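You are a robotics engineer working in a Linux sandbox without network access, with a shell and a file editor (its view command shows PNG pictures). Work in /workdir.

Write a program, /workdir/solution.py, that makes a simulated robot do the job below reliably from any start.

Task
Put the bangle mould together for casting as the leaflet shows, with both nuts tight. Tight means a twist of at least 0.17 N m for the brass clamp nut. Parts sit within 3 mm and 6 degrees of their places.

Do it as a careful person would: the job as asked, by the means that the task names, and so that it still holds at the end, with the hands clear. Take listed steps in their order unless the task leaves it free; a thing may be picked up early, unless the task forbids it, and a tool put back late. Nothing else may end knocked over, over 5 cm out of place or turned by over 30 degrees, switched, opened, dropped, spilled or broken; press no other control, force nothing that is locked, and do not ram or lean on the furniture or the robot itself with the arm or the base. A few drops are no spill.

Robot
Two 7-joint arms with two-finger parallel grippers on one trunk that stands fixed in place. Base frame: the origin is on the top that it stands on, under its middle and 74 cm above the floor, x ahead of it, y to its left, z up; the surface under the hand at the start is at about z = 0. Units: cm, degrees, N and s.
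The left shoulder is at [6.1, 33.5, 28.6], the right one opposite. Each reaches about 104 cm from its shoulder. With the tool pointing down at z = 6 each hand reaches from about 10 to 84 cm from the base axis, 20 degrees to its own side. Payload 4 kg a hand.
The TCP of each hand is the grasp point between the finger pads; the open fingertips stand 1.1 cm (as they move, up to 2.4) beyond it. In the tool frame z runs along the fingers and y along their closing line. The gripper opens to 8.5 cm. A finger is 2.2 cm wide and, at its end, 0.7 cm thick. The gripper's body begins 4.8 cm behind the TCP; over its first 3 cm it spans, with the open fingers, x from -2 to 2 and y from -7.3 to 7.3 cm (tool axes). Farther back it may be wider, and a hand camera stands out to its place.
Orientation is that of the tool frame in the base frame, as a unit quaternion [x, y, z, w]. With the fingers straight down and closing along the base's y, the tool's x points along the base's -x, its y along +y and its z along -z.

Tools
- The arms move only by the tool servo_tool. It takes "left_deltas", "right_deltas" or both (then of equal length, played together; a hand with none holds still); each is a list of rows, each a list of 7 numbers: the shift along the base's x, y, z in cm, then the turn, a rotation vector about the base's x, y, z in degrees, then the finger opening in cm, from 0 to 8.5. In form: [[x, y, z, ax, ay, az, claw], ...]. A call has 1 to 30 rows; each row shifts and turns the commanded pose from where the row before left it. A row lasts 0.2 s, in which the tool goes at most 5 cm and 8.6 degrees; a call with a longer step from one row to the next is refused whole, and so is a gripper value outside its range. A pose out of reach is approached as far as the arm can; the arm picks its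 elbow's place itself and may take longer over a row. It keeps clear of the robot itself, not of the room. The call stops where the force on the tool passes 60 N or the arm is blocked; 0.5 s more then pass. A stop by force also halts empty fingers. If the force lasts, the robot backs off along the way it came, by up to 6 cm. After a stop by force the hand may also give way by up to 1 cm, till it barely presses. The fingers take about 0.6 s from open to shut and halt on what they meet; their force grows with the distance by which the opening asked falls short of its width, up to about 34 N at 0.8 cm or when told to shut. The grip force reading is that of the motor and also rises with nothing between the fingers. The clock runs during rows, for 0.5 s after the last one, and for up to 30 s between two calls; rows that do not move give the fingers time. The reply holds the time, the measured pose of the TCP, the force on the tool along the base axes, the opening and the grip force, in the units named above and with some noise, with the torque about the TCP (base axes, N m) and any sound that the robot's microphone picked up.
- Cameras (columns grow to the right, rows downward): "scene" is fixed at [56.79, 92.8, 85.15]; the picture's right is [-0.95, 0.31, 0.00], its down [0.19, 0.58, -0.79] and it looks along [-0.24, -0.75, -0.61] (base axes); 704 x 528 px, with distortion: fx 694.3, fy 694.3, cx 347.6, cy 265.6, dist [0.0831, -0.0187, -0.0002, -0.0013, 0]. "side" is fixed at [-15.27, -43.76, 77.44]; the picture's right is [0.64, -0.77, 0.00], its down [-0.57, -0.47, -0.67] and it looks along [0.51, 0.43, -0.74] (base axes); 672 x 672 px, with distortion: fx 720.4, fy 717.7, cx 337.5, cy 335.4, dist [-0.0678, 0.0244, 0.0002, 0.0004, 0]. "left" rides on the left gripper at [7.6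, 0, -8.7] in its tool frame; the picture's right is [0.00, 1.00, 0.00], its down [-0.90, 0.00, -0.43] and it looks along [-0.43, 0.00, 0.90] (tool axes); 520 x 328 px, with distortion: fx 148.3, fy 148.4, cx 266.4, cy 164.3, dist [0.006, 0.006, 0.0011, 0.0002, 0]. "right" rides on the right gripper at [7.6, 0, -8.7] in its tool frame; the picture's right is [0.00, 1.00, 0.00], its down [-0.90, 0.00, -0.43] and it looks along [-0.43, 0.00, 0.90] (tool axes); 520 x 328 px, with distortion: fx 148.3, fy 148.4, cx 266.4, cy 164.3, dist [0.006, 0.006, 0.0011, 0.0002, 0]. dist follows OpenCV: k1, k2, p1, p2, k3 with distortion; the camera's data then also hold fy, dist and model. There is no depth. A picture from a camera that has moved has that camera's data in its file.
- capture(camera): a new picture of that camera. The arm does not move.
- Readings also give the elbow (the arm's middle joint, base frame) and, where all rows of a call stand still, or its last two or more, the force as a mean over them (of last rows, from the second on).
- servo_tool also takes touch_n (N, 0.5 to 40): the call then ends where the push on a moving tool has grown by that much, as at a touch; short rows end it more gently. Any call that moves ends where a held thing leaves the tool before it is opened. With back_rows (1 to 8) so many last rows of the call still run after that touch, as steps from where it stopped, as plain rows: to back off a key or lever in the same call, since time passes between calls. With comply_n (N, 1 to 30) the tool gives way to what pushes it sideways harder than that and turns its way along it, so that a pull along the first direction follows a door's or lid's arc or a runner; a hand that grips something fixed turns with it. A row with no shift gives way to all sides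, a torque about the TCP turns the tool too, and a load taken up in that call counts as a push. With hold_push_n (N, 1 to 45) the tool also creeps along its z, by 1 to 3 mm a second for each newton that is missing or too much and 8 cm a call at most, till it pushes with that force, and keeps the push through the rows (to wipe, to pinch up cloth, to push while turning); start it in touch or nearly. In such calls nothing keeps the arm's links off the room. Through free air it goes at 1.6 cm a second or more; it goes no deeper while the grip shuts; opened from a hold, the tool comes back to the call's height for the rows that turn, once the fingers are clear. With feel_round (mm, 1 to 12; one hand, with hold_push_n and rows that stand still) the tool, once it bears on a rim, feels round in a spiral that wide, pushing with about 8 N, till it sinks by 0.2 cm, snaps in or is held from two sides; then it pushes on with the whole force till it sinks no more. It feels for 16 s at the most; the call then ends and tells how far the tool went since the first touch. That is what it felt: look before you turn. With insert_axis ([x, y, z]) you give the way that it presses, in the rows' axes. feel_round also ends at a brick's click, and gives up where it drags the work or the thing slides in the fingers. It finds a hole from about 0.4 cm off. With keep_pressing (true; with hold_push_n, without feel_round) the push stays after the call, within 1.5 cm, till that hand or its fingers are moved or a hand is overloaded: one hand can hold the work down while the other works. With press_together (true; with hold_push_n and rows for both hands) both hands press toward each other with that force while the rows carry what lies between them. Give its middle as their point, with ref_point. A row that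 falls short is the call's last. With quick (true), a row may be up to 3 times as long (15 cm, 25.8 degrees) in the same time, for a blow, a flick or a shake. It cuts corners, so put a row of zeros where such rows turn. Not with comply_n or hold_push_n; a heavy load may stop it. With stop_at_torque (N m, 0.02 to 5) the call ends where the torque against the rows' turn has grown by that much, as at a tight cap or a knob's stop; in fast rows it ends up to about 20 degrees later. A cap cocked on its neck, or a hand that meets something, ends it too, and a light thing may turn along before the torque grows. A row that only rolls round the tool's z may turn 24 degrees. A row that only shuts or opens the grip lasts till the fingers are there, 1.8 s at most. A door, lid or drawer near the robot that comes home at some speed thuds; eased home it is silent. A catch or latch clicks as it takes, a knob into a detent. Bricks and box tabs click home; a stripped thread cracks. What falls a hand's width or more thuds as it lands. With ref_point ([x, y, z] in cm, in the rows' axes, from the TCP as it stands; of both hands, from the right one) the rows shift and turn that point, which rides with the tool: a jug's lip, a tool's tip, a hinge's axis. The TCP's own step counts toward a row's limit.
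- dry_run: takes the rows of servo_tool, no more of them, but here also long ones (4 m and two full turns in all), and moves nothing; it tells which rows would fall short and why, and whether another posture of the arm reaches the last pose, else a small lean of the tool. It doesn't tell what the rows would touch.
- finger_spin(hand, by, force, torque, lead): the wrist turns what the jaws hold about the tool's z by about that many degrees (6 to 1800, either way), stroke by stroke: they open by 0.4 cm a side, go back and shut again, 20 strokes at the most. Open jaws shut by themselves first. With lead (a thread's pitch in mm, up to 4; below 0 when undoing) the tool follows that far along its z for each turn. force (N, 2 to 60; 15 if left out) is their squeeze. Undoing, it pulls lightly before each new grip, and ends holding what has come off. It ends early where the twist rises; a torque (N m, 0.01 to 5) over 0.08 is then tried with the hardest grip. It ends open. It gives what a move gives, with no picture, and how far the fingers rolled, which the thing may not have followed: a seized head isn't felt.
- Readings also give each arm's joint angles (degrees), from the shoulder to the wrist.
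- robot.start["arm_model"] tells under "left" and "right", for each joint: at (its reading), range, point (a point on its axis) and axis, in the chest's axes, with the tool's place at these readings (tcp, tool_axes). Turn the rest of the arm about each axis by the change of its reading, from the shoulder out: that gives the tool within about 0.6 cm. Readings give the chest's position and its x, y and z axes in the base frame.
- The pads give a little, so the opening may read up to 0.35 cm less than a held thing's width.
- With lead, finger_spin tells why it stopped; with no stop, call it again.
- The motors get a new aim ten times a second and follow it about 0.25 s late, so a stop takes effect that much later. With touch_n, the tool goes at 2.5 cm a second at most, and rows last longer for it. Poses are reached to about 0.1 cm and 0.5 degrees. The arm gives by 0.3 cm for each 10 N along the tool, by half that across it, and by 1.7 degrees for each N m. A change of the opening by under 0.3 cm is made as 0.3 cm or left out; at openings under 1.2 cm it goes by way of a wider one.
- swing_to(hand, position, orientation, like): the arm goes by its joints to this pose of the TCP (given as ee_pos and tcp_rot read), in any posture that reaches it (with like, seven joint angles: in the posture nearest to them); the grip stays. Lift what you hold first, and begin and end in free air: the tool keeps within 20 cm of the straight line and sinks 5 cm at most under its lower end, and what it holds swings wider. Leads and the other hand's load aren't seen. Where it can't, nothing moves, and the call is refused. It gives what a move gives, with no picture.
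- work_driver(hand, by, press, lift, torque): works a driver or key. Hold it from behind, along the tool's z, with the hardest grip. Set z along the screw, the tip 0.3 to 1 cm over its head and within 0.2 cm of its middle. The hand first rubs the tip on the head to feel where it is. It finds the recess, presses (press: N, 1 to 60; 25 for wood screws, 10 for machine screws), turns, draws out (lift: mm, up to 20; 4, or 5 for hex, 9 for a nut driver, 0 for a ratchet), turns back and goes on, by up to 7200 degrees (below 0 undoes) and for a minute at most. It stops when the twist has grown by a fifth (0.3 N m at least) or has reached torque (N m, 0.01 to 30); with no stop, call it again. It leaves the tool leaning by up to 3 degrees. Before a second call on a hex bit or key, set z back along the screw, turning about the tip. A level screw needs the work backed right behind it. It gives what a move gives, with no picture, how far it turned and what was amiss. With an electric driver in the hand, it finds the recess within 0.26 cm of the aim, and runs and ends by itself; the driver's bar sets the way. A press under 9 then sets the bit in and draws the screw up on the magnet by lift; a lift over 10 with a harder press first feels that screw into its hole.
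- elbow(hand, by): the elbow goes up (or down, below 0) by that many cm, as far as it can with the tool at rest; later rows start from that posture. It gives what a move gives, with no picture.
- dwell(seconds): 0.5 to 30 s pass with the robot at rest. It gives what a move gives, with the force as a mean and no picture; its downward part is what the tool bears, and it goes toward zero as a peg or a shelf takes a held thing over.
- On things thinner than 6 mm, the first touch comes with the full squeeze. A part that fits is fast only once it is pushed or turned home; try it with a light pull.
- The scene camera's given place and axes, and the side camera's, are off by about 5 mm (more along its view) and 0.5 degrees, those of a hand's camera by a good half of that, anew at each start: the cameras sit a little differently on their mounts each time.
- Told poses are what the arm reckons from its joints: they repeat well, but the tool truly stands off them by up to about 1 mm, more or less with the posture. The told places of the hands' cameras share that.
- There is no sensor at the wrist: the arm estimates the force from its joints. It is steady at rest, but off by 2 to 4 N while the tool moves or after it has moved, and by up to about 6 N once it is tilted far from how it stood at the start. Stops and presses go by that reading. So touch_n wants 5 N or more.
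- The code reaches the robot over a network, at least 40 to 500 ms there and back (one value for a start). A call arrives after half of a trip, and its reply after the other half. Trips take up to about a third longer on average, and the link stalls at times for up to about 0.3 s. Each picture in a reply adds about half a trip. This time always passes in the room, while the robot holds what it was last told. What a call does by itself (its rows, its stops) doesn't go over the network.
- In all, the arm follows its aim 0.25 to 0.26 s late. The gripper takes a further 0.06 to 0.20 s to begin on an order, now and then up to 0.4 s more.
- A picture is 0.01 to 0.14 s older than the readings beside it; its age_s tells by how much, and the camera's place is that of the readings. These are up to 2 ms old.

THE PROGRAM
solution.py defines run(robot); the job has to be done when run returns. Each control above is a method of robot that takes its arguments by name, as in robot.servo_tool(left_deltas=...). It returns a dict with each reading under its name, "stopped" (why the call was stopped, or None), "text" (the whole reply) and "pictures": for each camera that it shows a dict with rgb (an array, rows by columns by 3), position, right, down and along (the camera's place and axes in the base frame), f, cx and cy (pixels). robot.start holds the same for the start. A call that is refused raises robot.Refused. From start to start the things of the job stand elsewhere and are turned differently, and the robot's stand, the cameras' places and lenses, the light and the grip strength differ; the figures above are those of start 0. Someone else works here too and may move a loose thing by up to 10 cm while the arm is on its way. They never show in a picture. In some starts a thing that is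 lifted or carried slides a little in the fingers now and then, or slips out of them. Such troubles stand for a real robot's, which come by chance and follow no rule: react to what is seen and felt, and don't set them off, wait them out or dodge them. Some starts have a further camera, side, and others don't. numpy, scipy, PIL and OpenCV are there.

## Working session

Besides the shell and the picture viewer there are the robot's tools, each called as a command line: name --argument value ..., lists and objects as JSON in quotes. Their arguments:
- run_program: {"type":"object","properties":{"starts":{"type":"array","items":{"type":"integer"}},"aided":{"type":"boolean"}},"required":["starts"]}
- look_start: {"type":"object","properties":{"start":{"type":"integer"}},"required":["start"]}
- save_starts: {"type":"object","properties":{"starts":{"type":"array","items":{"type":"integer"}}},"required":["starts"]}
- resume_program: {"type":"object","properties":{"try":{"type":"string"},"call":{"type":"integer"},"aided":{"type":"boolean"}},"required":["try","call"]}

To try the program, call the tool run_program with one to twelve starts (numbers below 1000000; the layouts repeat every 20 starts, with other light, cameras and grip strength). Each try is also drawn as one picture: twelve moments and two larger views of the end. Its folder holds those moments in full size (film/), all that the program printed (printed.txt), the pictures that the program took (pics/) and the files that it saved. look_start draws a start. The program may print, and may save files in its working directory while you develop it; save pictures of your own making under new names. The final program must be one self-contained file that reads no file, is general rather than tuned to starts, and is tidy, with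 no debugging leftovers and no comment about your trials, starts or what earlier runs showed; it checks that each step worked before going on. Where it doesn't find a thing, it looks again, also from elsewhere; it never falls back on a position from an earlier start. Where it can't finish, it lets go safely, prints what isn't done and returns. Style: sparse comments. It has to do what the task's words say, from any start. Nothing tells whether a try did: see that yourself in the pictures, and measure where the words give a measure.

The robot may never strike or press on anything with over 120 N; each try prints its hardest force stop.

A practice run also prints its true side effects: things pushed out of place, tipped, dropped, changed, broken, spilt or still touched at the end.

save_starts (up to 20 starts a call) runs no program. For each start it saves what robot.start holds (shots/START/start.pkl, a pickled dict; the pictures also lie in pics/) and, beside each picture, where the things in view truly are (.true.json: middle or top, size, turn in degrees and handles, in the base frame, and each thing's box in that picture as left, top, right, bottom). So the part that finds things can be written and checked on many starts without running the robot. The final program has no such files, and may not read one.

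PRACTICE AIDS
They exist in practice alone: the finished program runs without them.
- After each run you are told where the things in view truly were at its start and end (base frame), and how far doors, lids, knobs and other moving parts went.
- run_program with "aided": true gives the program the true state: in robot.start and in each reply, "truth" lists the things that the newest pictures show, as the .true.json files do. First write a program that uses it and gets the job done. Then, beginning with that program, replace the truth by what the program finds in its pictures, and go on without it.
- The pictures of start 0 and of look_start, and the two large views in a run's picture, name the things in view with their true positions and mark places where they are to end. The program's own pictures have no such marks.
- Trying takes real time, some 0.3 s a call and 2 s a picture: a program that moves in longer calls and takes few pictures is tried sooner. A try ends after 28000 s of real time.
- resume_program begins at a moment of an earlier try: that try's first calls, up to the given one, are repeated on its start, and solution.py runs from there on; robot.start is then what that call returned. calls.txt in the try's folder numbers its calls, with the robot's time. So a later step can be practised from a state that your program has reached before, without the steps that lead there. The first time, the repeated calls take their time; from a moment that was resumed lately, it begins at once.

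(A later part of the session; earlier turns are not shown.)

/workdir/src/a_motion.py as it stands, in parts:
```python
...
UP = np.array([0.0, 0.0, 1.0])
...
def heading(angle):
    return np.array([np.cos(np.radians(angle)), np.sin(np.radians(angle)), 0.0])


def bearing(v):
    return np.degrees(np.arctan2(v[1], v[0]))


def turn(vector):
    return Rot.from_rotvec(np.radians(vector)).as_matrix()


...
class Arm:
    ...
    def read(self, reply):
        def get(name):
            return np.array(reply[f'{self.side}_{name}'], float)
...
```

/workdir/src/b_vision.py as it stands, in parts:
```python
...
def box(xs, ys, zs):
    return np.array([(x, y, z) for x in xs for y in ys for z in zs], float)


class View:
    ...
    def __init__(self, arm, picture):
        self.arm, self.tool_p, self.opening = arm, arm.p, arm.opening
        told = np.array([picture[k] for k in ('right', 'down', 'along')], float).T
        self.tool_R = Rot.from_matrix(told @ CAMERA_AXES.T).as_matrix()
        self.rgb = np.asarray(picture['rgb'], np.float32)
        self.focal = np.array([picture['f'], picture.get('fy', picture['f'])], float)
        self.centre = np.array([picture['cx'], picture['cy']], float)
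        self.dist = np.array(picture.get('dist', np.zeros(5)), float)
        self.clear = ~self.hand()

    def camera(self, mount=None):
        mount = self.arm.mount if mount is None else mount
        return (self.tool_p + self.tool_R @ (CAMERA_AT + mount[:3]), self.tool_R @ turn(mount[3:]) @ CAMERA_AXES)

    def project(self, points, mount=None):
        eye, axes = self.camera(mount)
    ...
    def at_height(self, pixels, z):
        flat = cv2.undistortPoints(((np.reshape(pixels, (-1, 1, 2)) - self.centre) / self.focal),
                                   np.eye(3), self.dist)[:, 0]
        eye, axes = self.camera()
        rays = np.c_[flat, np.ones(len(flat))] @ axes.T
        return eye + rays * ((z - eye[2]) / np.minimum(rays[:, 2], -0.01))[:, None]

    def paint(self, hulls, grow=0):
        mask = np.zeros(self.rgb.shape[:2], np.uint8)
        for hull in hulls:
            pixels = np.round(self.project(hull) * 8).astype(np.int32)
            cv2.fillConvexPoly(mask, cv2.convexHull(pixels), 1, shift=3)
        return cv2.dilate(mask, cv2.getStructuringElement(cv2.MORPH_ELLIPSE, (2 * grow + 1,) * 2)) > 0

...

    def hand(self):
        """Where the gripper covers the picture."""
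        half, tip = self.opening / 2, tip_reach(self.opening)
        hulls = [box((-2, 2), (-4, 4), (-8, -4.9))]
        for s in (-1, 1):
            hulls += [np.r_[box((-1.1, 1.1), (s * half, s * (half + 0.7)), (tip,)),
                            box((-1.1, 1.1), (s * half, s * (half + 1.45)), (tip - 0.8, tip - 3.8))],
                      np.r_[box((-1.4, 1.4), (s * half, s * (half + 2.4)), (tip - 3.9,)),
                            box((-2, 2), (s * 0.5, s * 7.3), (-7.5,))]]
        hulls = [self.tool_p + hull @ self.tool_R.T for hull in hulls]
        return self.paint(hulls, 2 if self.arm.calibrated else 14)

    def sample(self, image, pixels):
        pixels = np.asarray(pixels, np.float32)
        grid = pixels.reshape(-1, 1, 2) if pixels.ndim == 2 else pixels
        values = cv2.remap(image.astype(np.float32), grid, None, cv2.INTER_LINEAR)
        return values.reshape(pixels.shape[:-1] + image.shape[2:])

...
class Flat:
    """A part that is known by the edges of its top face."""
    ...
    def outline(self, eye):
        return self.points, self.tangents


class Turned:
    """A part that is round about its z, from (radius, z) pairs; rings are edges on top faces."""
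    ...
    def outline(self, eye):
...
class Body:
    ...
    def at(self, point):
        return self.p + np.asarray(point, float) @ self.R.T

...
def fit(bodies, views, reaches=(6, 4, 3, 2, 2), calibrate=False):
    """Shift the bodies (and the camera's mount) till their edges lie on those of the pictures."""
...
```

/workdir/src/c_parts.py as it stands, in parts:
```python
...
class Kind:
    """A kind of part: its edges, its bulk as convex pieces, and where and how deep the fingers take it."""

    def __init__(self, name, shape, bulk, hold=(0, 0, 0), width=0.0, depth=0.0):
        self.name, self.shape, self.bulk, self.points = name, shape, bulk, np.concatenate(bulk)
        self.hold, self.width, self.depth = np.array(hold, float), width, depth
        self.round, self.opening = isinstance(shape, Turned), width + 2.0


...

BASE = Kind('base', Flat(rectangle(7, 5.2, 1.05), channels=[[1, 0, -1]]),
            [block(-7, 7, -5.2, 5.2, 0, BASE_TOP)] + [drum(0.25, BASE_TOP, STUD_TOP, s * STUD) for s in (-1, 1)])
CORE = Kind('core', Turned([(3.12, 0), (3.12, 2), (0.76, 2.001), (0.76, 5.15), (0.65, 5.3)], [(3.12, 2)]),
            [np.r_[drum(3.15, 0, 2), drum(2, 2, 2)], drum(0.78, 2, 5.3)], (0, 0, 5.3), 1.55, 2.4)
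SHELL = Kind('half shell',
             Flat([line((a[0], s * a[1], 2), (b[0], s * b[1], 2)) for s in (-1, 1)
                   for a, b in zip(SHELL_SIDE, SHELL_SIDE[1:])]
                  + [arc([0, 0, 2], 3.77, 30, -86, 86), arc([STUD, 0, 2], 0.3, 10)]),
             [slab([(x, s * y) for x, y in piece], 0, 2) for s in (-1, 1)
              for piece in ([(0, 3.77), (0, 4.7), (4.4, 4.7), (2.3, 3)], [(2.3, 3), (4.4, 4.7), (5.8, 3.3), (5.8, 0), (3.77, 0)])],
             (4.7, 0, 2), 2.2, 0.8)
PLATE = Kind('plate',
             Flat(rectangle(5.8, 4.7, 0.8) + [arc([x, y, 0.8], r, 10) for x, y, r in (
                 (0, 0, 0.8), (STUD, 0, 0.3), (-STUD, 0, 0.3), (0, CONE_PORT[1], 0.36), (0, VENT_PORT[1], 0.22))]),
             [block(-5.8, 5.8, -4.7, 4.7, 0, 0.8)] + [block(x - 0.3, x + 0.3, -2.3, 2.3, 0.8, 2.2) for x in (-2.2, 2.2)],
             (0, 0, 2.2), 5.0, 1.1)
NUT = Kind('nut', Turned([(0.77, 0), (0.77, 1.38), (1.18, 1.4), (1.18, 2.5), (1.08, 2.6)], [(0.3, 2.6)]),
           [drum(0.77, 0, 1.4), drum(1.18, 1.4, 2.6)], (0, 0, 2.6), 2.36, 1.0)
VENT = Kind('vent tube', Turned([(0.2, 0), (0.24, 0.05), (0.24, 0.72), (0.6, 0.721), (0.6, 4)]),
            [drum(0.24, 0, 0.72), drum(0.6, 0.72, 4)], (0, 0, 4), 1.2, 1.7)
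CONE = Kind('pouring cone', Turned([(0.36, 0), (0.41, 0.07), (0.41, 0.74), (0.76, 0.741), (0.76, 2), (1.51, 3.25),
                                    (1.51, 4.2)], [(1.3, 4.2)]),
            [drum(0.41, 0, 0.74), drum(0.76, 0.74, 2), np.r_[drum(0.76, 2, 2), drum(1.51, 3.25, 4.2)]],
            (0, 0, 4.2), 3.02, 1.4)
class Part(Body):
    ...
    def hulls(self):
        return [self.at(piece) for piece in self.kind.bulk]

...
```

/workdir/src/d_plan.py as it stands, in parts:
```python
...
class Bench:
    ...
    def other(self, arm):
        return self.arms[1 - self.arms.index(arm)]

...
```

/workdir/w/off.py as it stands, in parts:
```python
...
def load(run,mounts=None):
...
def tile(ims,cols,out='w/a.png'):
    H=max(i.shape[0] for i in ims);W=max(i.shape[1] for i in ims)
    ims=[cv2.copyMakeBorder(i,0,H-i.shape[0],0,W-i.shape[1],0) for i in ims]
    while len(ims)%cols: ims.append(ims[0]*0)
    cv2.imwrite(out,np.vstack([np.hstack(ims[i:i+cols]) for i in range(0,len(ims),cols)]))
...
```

```bash
cd /workdir && cat > w/dbg.py <<'E'


_log = open('debug.txt', 'w', buffering=1)
def note(*a):
    print(*a, file=_log)


class Spy:
    def __init__(self, robot):
        self._r = robot; self.start = robot.start; self.Refused = robot.Refused; self.log = [('start', {}, self.slim(robot.start))]
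    def slim(self, o):
        o = dict(o); o['pictures'] = {k: {a: b for a, b in v.items() if a != 'rgb'} for k, v in o.get('pictures', {}).items()}; return o
    def __getattr__(self, name):
        def call(**kw):
            o = getattr(self._r, name)(**kw)
            self.log.append((name, kw, self.slim(o)))
            h = kw.get('hand') or ('left' if 'left_deltas' in kw else 'right')
            if 't' in o:
                extra = [l for l in o['text'].split('\n') if not l.startswith(('t:', 'left_', 'right_', 'chest', 'left joints', 'right joints'))]
                note(f"  #{len(self.log) - 1} {o['t']} {name} {h[0]}", {k: v for k, v in kw.items() if 'deltas' not in k and k not in ('hand', 'like', 'orientation')} or '', o[h + '_ee_pos'], 'F', o[h + '_contact_force'], 'T', o[h + '_wrist_torque'], 'w', o[h + '_gripper_width'], o[h + '_grip_force'], 'J', [round(j) for j in o[h + '_joint angles']], *extra)
            else:
                note(f"  #{len(self.log) - 1} {name} {kw if name == 'capture' else o['text']}")
            return o
        return call
    def save(self):
        import pickle
        pickle.dump(self.log, open('log.pkl', 'wb'))


_run = run
def run(robot):
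    np.set_printoptions(suppress=True, precision=2, linewidth=160)
    spy = Spy(robot)
    try:
        _run(spy)
    finally:
        spy.save()
E
cat >> w/off.py <<'E'
K={'mould base plate':BASE,'mould core':CORE,'pink half shell':SHELL,'blue mould plate':PLATE,'brass clamp nut':NUT,'green vent tube':VENT,'orange pouring cone':CONE}
def topart(t):
    k=K[t['name']];R=turn([0,0,t['yaw']]);c=np.array(t['centre'],float)
    if t['tilt']>20: R=turn([0,0,t['yaw']+90])@turn([0,t['tilt'],0])
    return Part(k,c-R@[2.9*(k is SHELL),0,t['size'][2]/2],R)
LAY=pickle.load(open('w/layouts.pkl','rb'))
def truth(n): return [topart(t) for t in LAY[n%20] if t['name'] in K]
def survey(n): return load(f'01{4 if n<30 else 5}_start{n}')
def note(*a): print(*a)
E
cat > w/t15.py <<'E'
exec(open('w/off.py').read())
S={}
ims=[]
for n in range(20,40):
    arms,V,log=survey(n);P=truth(n);row=[]
    for h in('left','right'):
        vs=[v for v in V.values() if v.arm.side==h];W=[];G=[]
        for v in vs:
            L=np.log(cv2.GaussianBlur(v.rgb,(0,0),.7)+4);c=np.stack([L[...,0]-L[...,1],L[...,2]-L[...,1],L.mean(2)],-1);v.c=c
            m=v.paint([box((8,13),(-40,45),(0,))])&v.clear;W.append(np.median(c[m],0));G.append(np.median(c[285:325,215:315].reshape(-1,3),0))
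        w=np.mean(W,0);print(n,h,'wood',w,np.ptp(W,axis=0),'grip',np.mean(G,0),np.ptp(G,axis=0))
        for v,w1 in zip(vs,W):
            for p in P:
                if not p.upright: continue
                m=cv2.erode((v.paint(p.hulls())&v.clear).astype(np.uint8),np.ones((7,7)))>0
                S.setdefault(p.kind.name,[]).append((v.c[m]-w1)[::3])
            for t in LAY[n%20]:
                if 'tray' in t['name']:
                    m=v.paint([np.array(t['centre'])*[1,1,0]+box((-11,11),(-11,11),(0,1.2))@turn([0,0,t['yaw']]).T],3)&v.clear&~v.paint([h for p in P for h in p.hulls()],7)
                    if all(p.upright for p in P): S.setdefault('tray',[]).append((v.c[m]-w1)[::13])
pickle.dump({k:np.concatenate(x) for k,x in S.items()},open('w/col.pkl','wb'))
im=np.zeros((900,900,3),np.uint8)+255
cols={'tray':(150,150,150),'base':(0,0,0),'core':(200,200,0),'half shell':(255,0,255),'plate':(255,0,0),'nut':(0,190,230),'vent tube':(0,200,0),'pouring cone':(0,80,255)}
for k in cols:
    x=np.concatenate(S[k]);x=x[np.random.permutation(len(x))[:(60000 if k=='tray' else 6000)]]
    for u,vv,_ in x: cv2.circle(im,(int(500+u*300),int(400-vv*300)),0,cols[k],-1)
for i in np.arange(-1.5,1.6,.5):
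    for j in np.arange(-1.5,1.6,.5): cv2.drawMarker(im,(int(500+i*300),int(400-j*300)),(0,0,255),0,9 if i or j else 40,1)
cv2.imwrite('w/a.png',im)
E
python w/t15.py | cut -c1-150
```

```text
20 left wood [ 0.156 -0.224  5.164] [0.    0.002 0.041] grip [ 0.065 -0.058  4.162] [0.008 0.007 0.188]
20 right wood [ 0.102 -0.27   5.372] [0.147 0.014 0.171] grip [ 0.118 -0.158  4.128] [0.023 0.034 0.128]
21 left wood [ 0.098 -0.157  5.241] [0.001 0.002 0.127] grip [-0.005  0.008  4.247] [0.012 0.015 0.268]
21 right wood [ 0.123 -0.192  5.35 ] [0.026 0.009 0.128] grip [ 0.07  -0.063  4.031] [0.019 0.028 0.262]
22 left wood [ 0.13  -0.201  5.167] [0.002 0.004 0.04 ] grip [ 0.027 -0.028  4.289] [0.009 0.019 0.23 ]
22 right wood [ 0.062 -0.187  5.344] [0.017 0.007 0.059] grip [ 0.006 -0.065  3.999] [0.019 0.031 0.39 ]
23 left wood [ 0.092 -0.168  5.114] [0.001 0.002 0.028] grip [-0.006 -0.006  4.123] [0.017 0.01  0.158]
23 right wood [ 0.14  -0.195  5.216] [0.008 0.003 0.157] grip [ 0.077 -0.066  3.903] [0.022 0.036 0.338]
24 left wood [ 0.201 -0.298  5.152] [0.001 0.003 0.099] grip [ 0.107 -0.127  4.307] [0.01  0.006 0.216]
24 right wood [ 0.083 -0.277  5.39 ] [0.079 0.002 0.084] grip [ 0.065 -0.152  4.177] [0.016 0.036 0.355]
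25 left wood [ 0.158 -0.224  5.184] [0.001 0.004 0.041] grip [ 0.051 -0.049  4.348] [0.013 0.018 0.246]
25 right wood [ 0.103 -0.202  5.371] [0.004 0.003 0.048] grip [ 0.042 -0.084  3.989] [0.023 0.034 0.488]
26 left wood [ 0.131 -0.205  5.183] [0.001 0.002 0.074] grip [ 0.029 -0.04   4.299] [0.011 0.011 0.215]
26 right wood [ 0.065 -0.162  5.314] [0.007 0.001 0.115] grip [-0.004 -0.028  4.042] [0.017 0.031 0.245]
27 left wood [ 0.126 -0.215  5.097] [0.001 0.001 0.031] grip [ 0.022 -0.047  4.25 ] [0.011 0.011 0.177]
27 right wood [ 0.056 -0.187  5.41 ] [0.024 0.004 0.122] grip [-0.01  -0.049  4.217] [0.022 0.035 0.255]
28 left wood [ 0.193 -0.219  5.216] [0.001 0.002 0.042] grip [ 0.099 -0.043  4.327] [0.014 0.015 0.176]
28 right wood [ 0.17  -0.173  5.22 ] [0.009 0.003 0.126] grip [ 0.103 -0.018  4.026] [0.02  0.039 0.286]
29 left wood [ 0.14  -0.23   5.027] [0.002 0.006 0.105] grip [ 0.045 -0.056  4.117] [0.017 0.027 0.371]
29 right wood [ 0.109 -0.231  5.339] [0.039 0.005 0.168] grip [ 0.095 -0.135  3.827] [0.026 0.047 0.267]
30 left wood [ 0.124 -0.222  5.231] [0.002 0.001 0.094] grip [ 0.018 -0.052  4.346] [0.013 0.007 0.241]
30 right wood [ 0.024 -0.185  5.378] [0.013 0.008 0.043] grip [-0.029 -0.066  4.107] [0.025 0.039 0.383]
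31 left wood [ 0.131 -0.164  5.038] [0.002 0.002 0.071] grip [0.027 0.007 4.116] [0.015 0.015 0.255]
31 right wood [ 0.111 -0.156  5.324] [0.012 0.001 0.027] grip [ 0.052 -0.034  3.949] [0.027 0.03  0.416]
32 left wood [ 0.103 -0.181  5.267] [0.002 0.004 0.028] grip [-0.005 -0.014  4.353] [0.007 0.014 0.171]
32 right wood [ 0.098 -0.194  5.383] [0.039 0.007 0.076] grip [ 0.061 -0.076  4.022] [0.02  0.025 0.324]
33 left wood [ 0.092 -0.174  5.233] [0.002 0.001 0.047] grip [-0.006 -0.001  4.344] [0.011 0.014 0.197]
33 right wood [ 0.117 -0.199  5.265] [0.02  0.008 0.142] grip [ 0.067 -0.064  4.007] [0.019 0.031 0.212]
34 left wood [ 0.189 -0.227  5.112] [0.001 0.002 0.06 ] grip [ 0.093 -0.055  4.307] [0.006 0.003 0.21 ]
34 right wood [ 0.12  -0.187  5.192] [0.006 0.001 0.042] grip [ 0.053 -0.047  3.987] [0.018 0.026 0.368]
35 left wood [ 0.15  -0.203  5.212] [0.003 0.003 0.075] grip [ 0.051 -0.036  4.199] [0.013 0.01  0.23 ]
35 right wood [ 0.001 -0.052  5.535] [0.    0.061 0.022] grip [ 0.017 -0.024  4.371] [0.019 0.026 0.326]
36 left wood [ 0.159 -0.237  5.21 ] [0.004 0.003 0.037] grip [ 0.063 -0.066  4.391] [0.011 0.008 0.198]
36 right wood [ 0.104 -0.219  5.309] [0.029 0.015 0.089] grip [ 0.054 -0.09   4.095] [0.019 0.03  0.367]
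37 left wood [ 0.168 -0.206  5.209] [0.001 0.002 0.051] grip [ 0.073 -0.047  4.147] [0.018 0.014 0.147]
37 right wood [ 0.12  -0.183  5.266] [0.009 0.004 0.091] grip [ 0.086 -0.075  3.913] [0.019 0.027 0.325]
38 left wood [ 0.058 -0.178  5.227] [0.004 0.002 0.097] grip [-0.05  -0.014  4.214] [0.009 0.003 0.231]
38 right wood [ 0.119 -0.192  5.291] [0.02  0.004 0.163] grip [ 0.067 -0.065  3.945] [0.023 0.028 0.248]
39 left wood [ 0.145 -0.204  5.276] [0.002 0.    0.061] grip [ 0.044 -0.026  4.398] [0.008 0.006 0.241]
39 right wood [ 0.109 -0.193  5.366] [0.019 0.004 0.065] grip [ 0.057 -0.062  4.169] [0.02  0.033 0.382]
```

View /workdir/w/a.png

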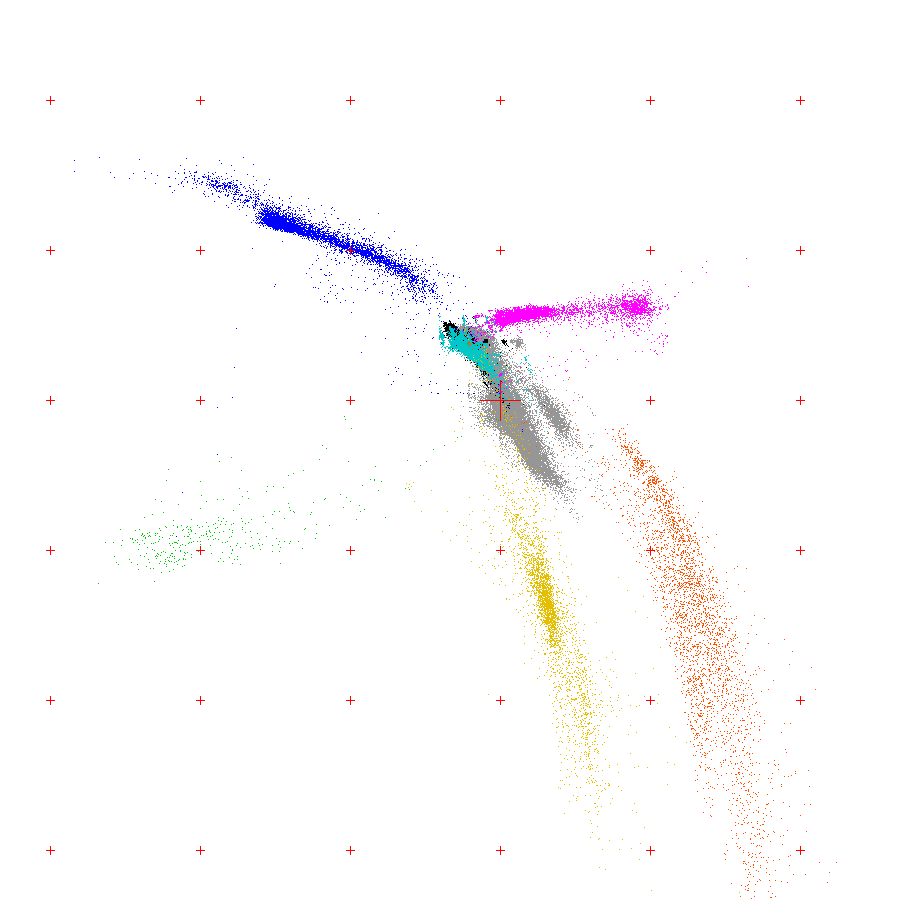

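```bash
cd /workdir && cat > w/t16.py <<'E'
exec(open('w/off.py').read())
ims=[]
for n in (35,20,27,24,30,32):
    arms,V,log=survey(n)
    for k in (9,11,15): ims.append(V[k].rgb[:200,:,::-1].astype(np.uint8))
tile(ims,3)
E
python w/t16.py
```

```text
(no output)
```

View /workdir/w/a.png

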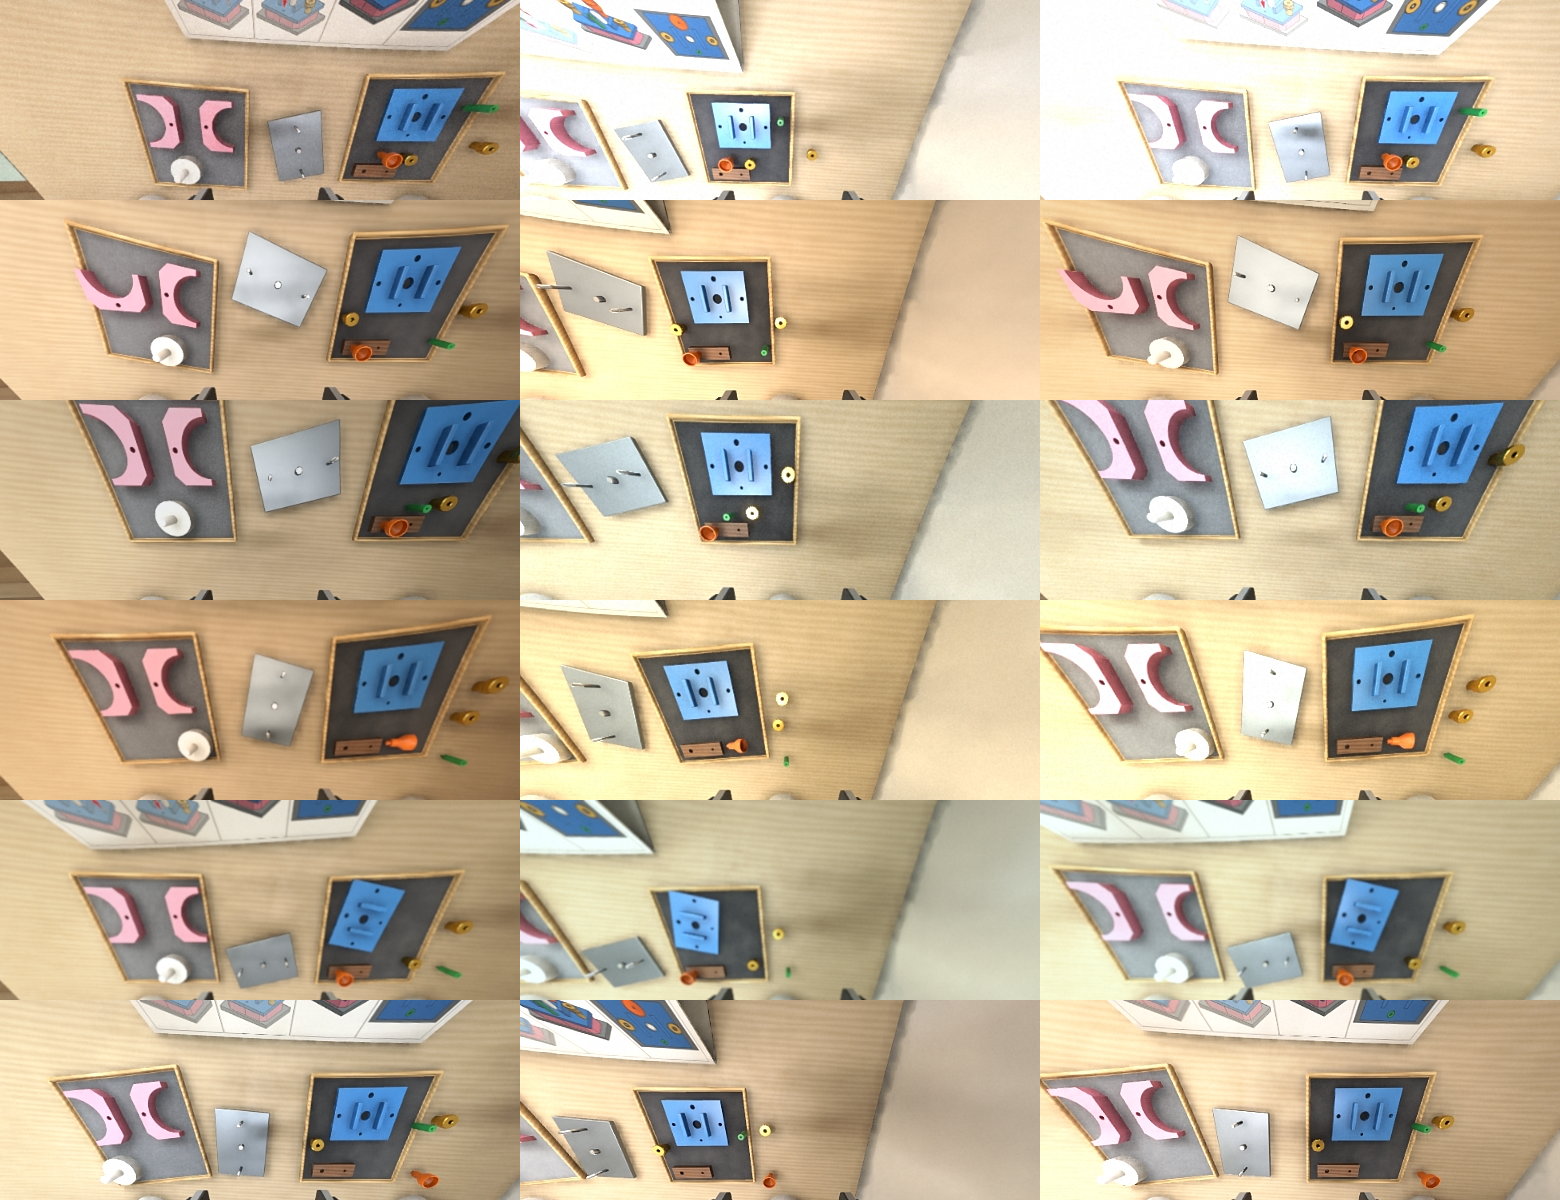

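```bash
cd /workdir && python - <<'E'
import re
s=open('src/b_vision.py').read()
s=s.replace('''        self.clear = ~self.hand()
''','''        self.clear = ~self.hand()
        logs = np.log(cv2.GaussianBlur(self.rgb, (0, 0), 0.7) + 4)
        tint = logs[..., ::2] - logs[..., 1:2]
        palm = self.paint([self.tool_p + box((-2, 2), (-3, 3), (-8, -5.5)) @ self.tool_R.T])
        self.red, self.blue = (tint - np.median(tint[palm], 0)).transpose(2, 0, 1)
        self.light = self.rgb.min(2) / np.percentile(self.rgb.min(2)[self.clear], 80)
''')
s=s.replace('''    def hand(self):
''','''    def stencil(self, kind):
        """This view with white where the picture has that kind of part's colour, and black elsewhere."""
        view = copy.copy(self)
        view.mask = cv2.morphologyEx(kind.colour(self).astype(np.uint8), cv2.MORPH_OPEN, np.ones((3, 3))) > 0
        view.rgb = view.mask[..., None] * np.float32([255, 200, 0])
        return view

    def hand(self):
''')
open('src/b_vision.py','w').write(s)
s=open('src/c_parts.py').read()
s=s.replace('''    """A kind of part: its edges, its bulk as convex pieces, and where and how deep the fingers take it."""

    def __init__(self, name, shape, bulk, hold=(0, 0, 0), width=0.0, depth=0.0):
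        self.name, self.shape, self.bulk, self.points = name, shape, bulk, np.concatenate(bulk)
''','''    """A kind of part: its colour, its edges, its bulk as convex pieces, and where and how deep the fingers take it."""

    def __init__(self, name, colour, shape, bulk, hold=(0, 0, 0), width=0.0, depth=0.0):
        self.name, self.colour, self.shape, self.bulk = name, colour, shape, bulk
        self.points = np.concatenate(bulk)
        self.middle = self.points.mean(0)
''')
s=s.replace("Kind('base', Flat(","Kind('base', lambda v: (v.blue > -0.06) & (abs(v.red) < 0.15),\n            Flat(")
s=s.replace("Kind('core', Turned(","Kind('core', lambda v: (v.light > 1) & (v.blue > -0.12) & (abs(v.red) < 0.1),\n            Turned(")
s=s.replace("Kind('half shell',\n","Kind('half shell', lambda v: (v.red > 0.1) & (v.blue > -0.03),\n")
s=s.replace("Kind('plate',\n","Kind('plate', lambda v: (v.red < -0.15) & (v.blue > 0.17),\n")
s=s.replace("Kind('nut', Turned(","Kind('nut', lambda v: (v.blue < -0.6) & (v.red > -0.1) & (v.red < 0.15 - 0.27 * v.blue),\n           Turned(")
s=s.replace("Kind('vent tube', Turned(","Kind('vent tube', lambda v: (v.red < -0.25) & (v.blue < -0.05),\n            Turned(")
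s=s.replace("""Kind('pouring cone', Turned([(0.36, 0), (0.41, 0.07), (0.41, 0.74), (0.76, 0.741), (0.76, 2), (1.51, 3.25),
                                    (1.51, 4.2)], [(1.3, 4.2)]),""","""Kind('pouring cone', lambda v: (v.blue < -0.2) & (v.red > 0.42) & (v.red > 0.2 - 0.27 * v.blue),
            Turned([(0.36, 0), (0.41, 0.07), (0.41, 0.74), (0.76, 0.741), (0.76, 2), (1.51, 3.25), (1.51, 4.2)],
                   [(1.3, 4.2)]),""")
open('src/c_parts.py','w').write(s)
E
cat > w/t17.py <<'E'
exec(open('w/off.py').read())
COL={SHELL:(255,0,255),PLATE:(255,0,0),NUT:(0,255,255),VENT:(0,255,0),CONE:(0,0,255),CORE:(255,255,0)}
def masks(v):
    im=(v.rgb[...,::-1]*.35).astype(np.uint8)
    for k,c in COL.items(): im[v.stencil(k).mask&v.clear]=c
    return im
if __name__=='__main__':
    ims=[]
    for n in (35,20,27,24,30,32):
        arms,V,log=survey(n)
        for k in (9,11,15): ims.append(masks(V[k])[:200])
    tile(ims,3)
E
python w/t17.py
```

```text
(no output)
```

View /workdir/w/a.png

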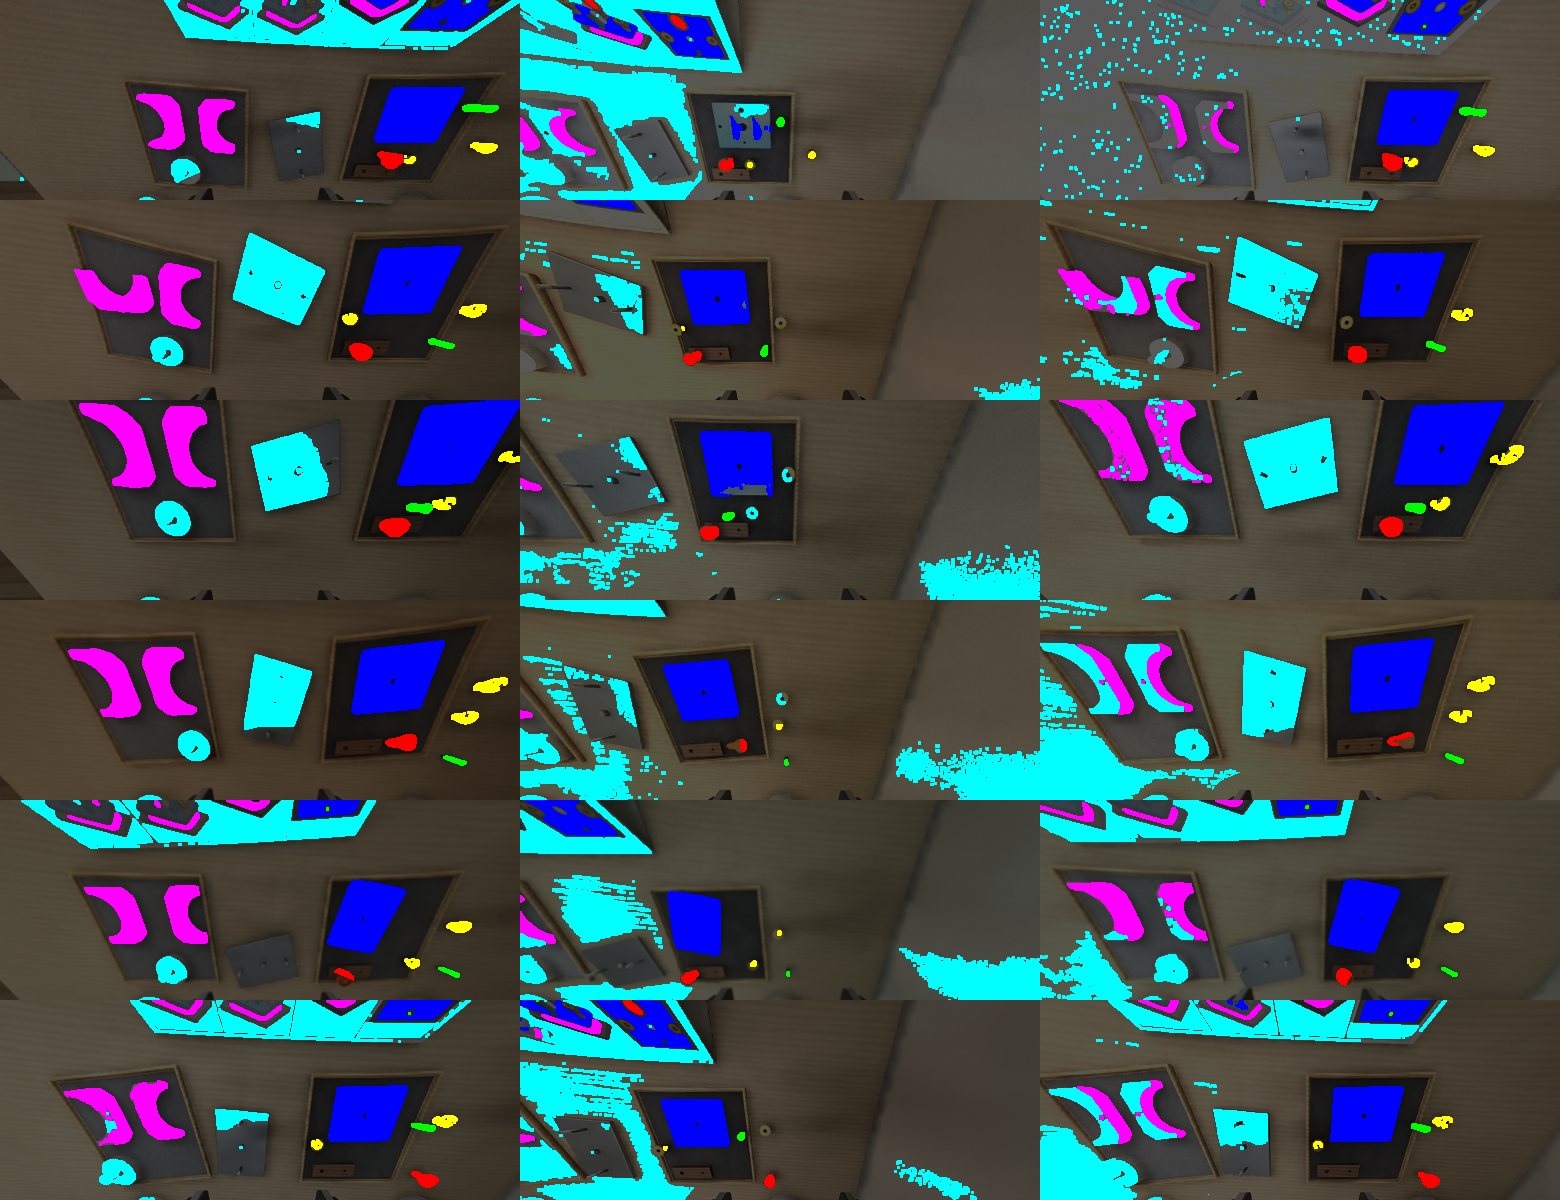

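```bash
cd /workdir && cat > src/e_find.py <<'E'


# ---------------------------------------------------------------- finding parts

def distinct(guesses, count, apart):
    """The best of the (score, place, ...) guesses that are not near a better one."""
    kept = []
    for guess in sorted(guesses, key=lambda guess: -guess[0]):
        if len(kept) < count and all(np.linalg.norm((guess[1] - other[1])[:2]) > apart for other in kept):
            kept.append(guess)
    return kept


def edge_field(views, grid, channels):
    """The directions of the edges that the pictures show at the grid's points, as doubled angles."""
    field, count = 0, 0
    for view in views:
        pixels = view.project(grid)
        seen = cv2.erode(view.sample(view.clear, pixels), np.ones((7, 7))) > 0.99
        dy, dx = np.gradient(cv2.GaussianBlur(view.sample(view.rgb, pixels), (0, 0), 1.1) @ channels.T, axis=(0, 1))
        edge = ((dx + 1j * dy) ** 2).sum(-1)
        field, count = field + seen * edge / (abs(edge) + 12), count + seen
    field = field / np.maximum(count, 1)
    return np.stack([field.real, field.imag], -1).astype(np.float32)


def level_guesses(kind, views, area, heights):
    """Level poses at which the part's top face has edges all round."""
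    points, tangents = kind.shape.outline(1000 * UP + 0.1)
    guesses, cell, rim = [], 0.25, 36
    xs, ys = (np.arange(low - rim * cell, high + rim * cell, cell) for low, high in area.T)
    for z in heights:
        grid = np.stack(np.meshgrid(xs, ys, z + np.median(points[:, 2])), -1)[:, :, 0]
        field = edge_field(views, grid, kind.shape.channels)
        for yaw in [0] if kind.round else range(0, 360 if kind is SHELL else 180, 4):
            R = turn([0, 0, yaw])
            column, row, _ = np.round((points - kind.middle) @ R.T / cell).astype(int).T + rim
            doubled = 2 * np.radians(bearing((tangents @ R.T).T))
            kernel = np.zeros((2 * rim + 1, 2 * rim + 1, 2), np.float32)
            np.add.at(kernel, (row, column), -np.c_[np.cos(doubled), np.sin(doubled)] / len(points))
            score = cv2.matchTemplate(field, kernel, cv2.TM_CCORR)
            for i, j in np.argwhere((score > 0.15) & (score == cv2.dilate(score, np.ones((15, 15))))):
                guesses.append((score[i, j], np.array([xs[j + rim], ys[i + rim], z + kind.middle[2]]), R))
    return [Part(kind, middle - R @ kind.middle, R) for _, middle, R in distinct(guesses, 5, 1.5)]


def overlap(part, stencils):
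    """How well the part's outline covers its colour, in the pictures that glare has spoilt least."""
    shares = []
    for view in stencils:
        shape = view.paint(part.hulls())
        if (shape & view.clear).sum() > 0.5 * shape.sum() > 0:
            around = cv2.dilate(shape.astype(np.uint8), np.ones((13, 13))) > 0
            shares.append((shape & view.mask & view.clear).sum() / ((shape | view.mask) & around & view.clear).sum())
    return np.mean(np.sort(shares)[len(shares) // 3:]) if shares else 0.0


def colour_spots(kind, stencils, area):
    """Places at which the pictures agree on the part's colour."""
    spots = []
    for view in stencils:
        _, _, stats, centres = cv2.connectedComponentsWithStats((view.mask & view.clear).astype(np.uint8))
        for centre in centres[1:][np.argsort(-stats[1:, 4])[:8]]:
            spots.append(view.at_height(np.tile(centre, (28, 1)), np.linspace(0.6, 7.4, 28)))
    spots = np.reshape(spots, (-1, 3))
    spots = spots[((spots[:, :2] > area[0]) & (spots[:, :2] < area[1])).all(1)]
    if not len(spots):
        return []
    votes, count = 0, 0.5
    for view in stencils:
        pixels, blur = view.project(spots), 3 * kind.width ** 0.5
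        votes += view.sample(cv2.GaussianBlur(np.float32(view.mask & view.clear), (0, 0), blur), pixels)
        count += view.sample(view.clear, pixels)
    return [spot for vote, spot in distinct(zip(votes / count, spots), 4, 2.0) if vote > 0.1]


def turned_guesses(kind, stencils, spot):
    """The attitudes in which the part covers its colour best at the spot."""
    tilts = [(0, 0), (180, 0)] + [(tilt, way) for tilt in ((35, 75, 100) if kind.round else (20, 45))
                                  for way in range(0, 360, 24 if kind.round else 60)]
    turns = [turn(tilt * heading(way)) @ turn([0, 0, yaw]) for tilt, way in tilts
             for yaw in ([0] if kind.round else range(0, 360, 24))]
    parts = [Part(kind, spot - R @ kind.middle, R) for R in turns]
    return sorted(parts, key=lambda part: -overlap(part, stencils))[:4]


def polish(part, views, stencils, level, rough=False):
    """Fit the part to the pictures and rate the result."""
    part.pivot = part.kind.middle
    part.freedom = np.array([1, 1, 0.5 * (part.kind is not BASE), 15 * (not level), 15 * (not level), 10])
    if rough:
        fit([part], stencils, (9, 7, 5, 3))
    fit([part], views, (3, 2, 2) if rough else (5, 4, 3, 2, 2))
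    part.cover = overlap(part, stencils)
    return part
E
cat > w/t18.py <<'E'
exec(open('w/off.py').read());exec(open('src/e_find.py').read())
area=np.array([[10,-52],[50,52.]])
for n in map(int,sys.argv[1:]):
    arms,V,log=survey(n);T=truth(n)
    for h in('left','right'):
        vs=[v for v in V.values() if v.arm.side==h]
        for kind in (BASE,CORE,SHELL,PLATE):
            t0=time.time();st=[v.stencil(kind) for v in vs]
            G=[polish(g,vs,st,True) for g in level_guesses(kind,vs,area,[0 if kind is BASE else .5])]
            d=lambda g:min(np.linalg.norm(g.at(kind.middle)-t.at(kind.middle)) for t in T if t.kind is kind)
            print(n,h[0],kind.name[:5],' | '.join(f"{'*' if d(g)<1.2 else ''}{g.match:.2f} {g.cover:.2f} s{g.seen:.1f}" for g in G),f'{time.time()-t0:.1f}s')
E
python w/t18.py 35 20 24 30
```

```text
35 l base *0.79 0.91 s1.0 | 0.39 0.37 s0.6 | 0.52 0.34 s0.7 | 0.45 0.16 s0.5 | 0.59 0.41 s0.8 0.9s
35 l core *0.86 0.78 s0.7 | 0.41 0.00 s1.0 | 0.42 0.00 s1.0 | 0.34 0.00 s0.5 | 0.36 0.00 s0.4 0.8s
35 l half  *0.88 0.90 s1.0 | *0.89 0.91 s1.0 | 0.65 0.00 s0.7 | 0.63 0.00 s0.4 | 0.37 0.00 s0.6 1.4s
35 l plate *0.89 0.96 s0.6 | 0.53 0.00 s1.0 | 0.48 0.77 s0.7 | 0.54 0.03 s0.9 | 0.54 0.73 s0.5 1.0s
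35 r base *0.82 0.82 s0.9 | 0.36 0.23 s1.0 | 0.51 0.58 s0.9 | 0.23 0.24 s1.0 | 0.52 0.42 s0.8 0.8s
35 r core *0.64 0.58 s1.0 | 0.44 0.19 s0.7 | 0.31 0.17 s0.5 | 0.19 0.12 s0.8 | 0.44 0.05 s1.0 0.9s
35 r half  *0.77 0.39 s1.0 | *0.79 0.63 s0.7 | 0.39 0.19 s0.6 | 0.37 0.28 s1.0 | 0.38 0.37 s0.8 1.6s
35 r plate *0.86 0.90 s1.0 | 0.44 0.00 s0.7 | 0.40 0.00 s0.9 | 0.46 0.00 s1.0 | 0.48 0.05 s0.9 1.0s
20 l base *0.71 0.95 s1.0 | 0.49 0.36 s0.7 | 0.44 0.41 s0.6 | 0.24 0.19 s0.5 | 0.37 0.59 s1.0 0.9s
20 l core *0.86 0.85 s1.0 | 0.35 0.00 s1.0 | 0.38 0.00 s1.0 | 0.18 0.00 s0.4 | 0.20 0.50 s1.0 0.9s
20 l half  *0.91 0.91 s1.0 | *0.90 0.91 s1.0 | 0.56 0.00 s0.7 | 0.63 0.00 s0.4 | 0.48 0.00 s0.5 1.5s
20 l plate *0.86 0.96 s0.5 | 0.45 0.03 s0.9 | 0.48 0.56 s0.7 | 0.29 0.00 s1.0 | 0.58 0.74 s0.6 1.0s
20 r base *0.83 0.97 s1.0 | 0.29 0.21 s1.0 | 0.42 0.20 s1.0 | 0.26 0.32 s1.0 | 0.52 0.67 s0.8 0.9s
20 r core *0.82 0.10 s0.8 | 0.28 0.08 s0.4 | 0.32 0.20 s0.5 | 0.41 0.13 s0.4 | 0.41 0.00 s0.8 0.8s
20 r half  *0.97 0.76 s0.3 | *0.93 0.50 s0.7 | 0.39 0.11 s0.3 | 0.40 0.26 s0.9 | 0.51 0.03 s0.4 1.6s
20 r plate *0.88 0.95 s1.0 | 0.49 0.00 s0.8 | 0.27 0.00 s1.0 | 0.28 0.50 s1.0 | 0.49 0.73 s1.0 1.0s
24 l base *0.67 0.92 s1.0 | 0.40 0.32 s0.7 | 0.49 0.36 s0.8 | 0.34 0.65 s1.0 | 0.33 0.59 s1.0 0.8s
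24 l core *0.85 0.76 s1.0 | 0.31 0.01 s1.0 | 0.33 0.00 s1.0 | 0.24 0.00 s0.5 | 0.35 0.00 s0.4 0.7s
24 l half  *0.92 0.89 s1.0 | *0.90 0.89 s1.0 | 0.62 0.00 s0.8 | 0.56 0.00 s0.5 | 0.41 0.00 s0.6 1.5s
24 l plate *0.85 0.96 s0.6 | 0.37 0.00 s1.0 | 0.48 0.00 s1.0 | 0.39 0.00 s1.0 | 0.43 0.40 s0.8 1.0s
24 r base *0.81 0.96 s1.0 | 0.39 0.18 s1.0 | 0.49 0.56 s0.6 | 0.25 0.19 s1.0 | 0.52 0.62 s0.7 0.8s
24 r core *0.79 0.70 s0.9 | 0.34 0.31 s0.4 | 0.32 0.35 s0.5 | 0.35 0.01 s0.7 | 0.43 0.34 s0.3 0.8s
24 r half  *0.97 0.74 s0.5 | *0.98 0.18 s0.3 | 0.50 0.20 s0.3 | 0.50 0.00 s1.0 | 0.61 0.00 s1.0 1.5s
24 r plate *0.87 0.94 s1.0 | 0.52 0.00 s0.6 | 0.36 0.00 s1.0 | 0.45 0.00 s0.6 | 0.47 0.71 s1.0 1.0s
30 l base *0.88 0.91 s0.9 | 0.46 0.08 s0.9 | 0.43 0.65 s1.0 | 0.38 0.16 s0.9 | 0.42 0.22 s0.9 0.9s
30 l core *0.86 0.87 s0.9 | 0.37 0.00 s1.0 | 0.32 0.00 s0.9 | 0.24 0.00 s0.9 | 0.44 0.00 s1.0 0.9s
30 l half  *0.94 0.87 s1.0 | *0.94 0.91 s1.0 | 0.58 0.00 s0.8 | 0.63 0.00 s1.0 | 0.38 0.22 s1.0 1.6s
30 l plate *0.89 0.96 s0.9 | 0.53 0.00 s1.0 | 0.45 0.75 s0.9 | 0.44 0.74 s0.9 | 0.30 0.12 s0.9 1.1s
30 r base *0.90 0.94 s0.9 | 0.42 0.06 s1.0 | 0.29 0.17 s1.0 | 0.50 0.59 s0.7 | 0.48 0.67 s0.9 1.0s
30 r core *0.80 0.69 s0.8 | 0.30 0.02 s0.8 | 0.31 0.00 s0.4 | 0.33 0.00 s0.7 | 0.27 0.19 s0.6 0.8s
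30 r half  *0.92 0.65 s0.8 | *0.96 0.90 s0.4 | 0.38 0.44 s0.4 | 0.55 0.00 s1.0 | 0.33 0.16 s0.3 1.4s
30 r plate *0.84 0.92 s1.0 | 0.45 0.00 s0.4 | 0.44 0.00 s0.7 | 0.46 0.00 s0.8 | 0.34 0.00 s1.0 0.9s
```

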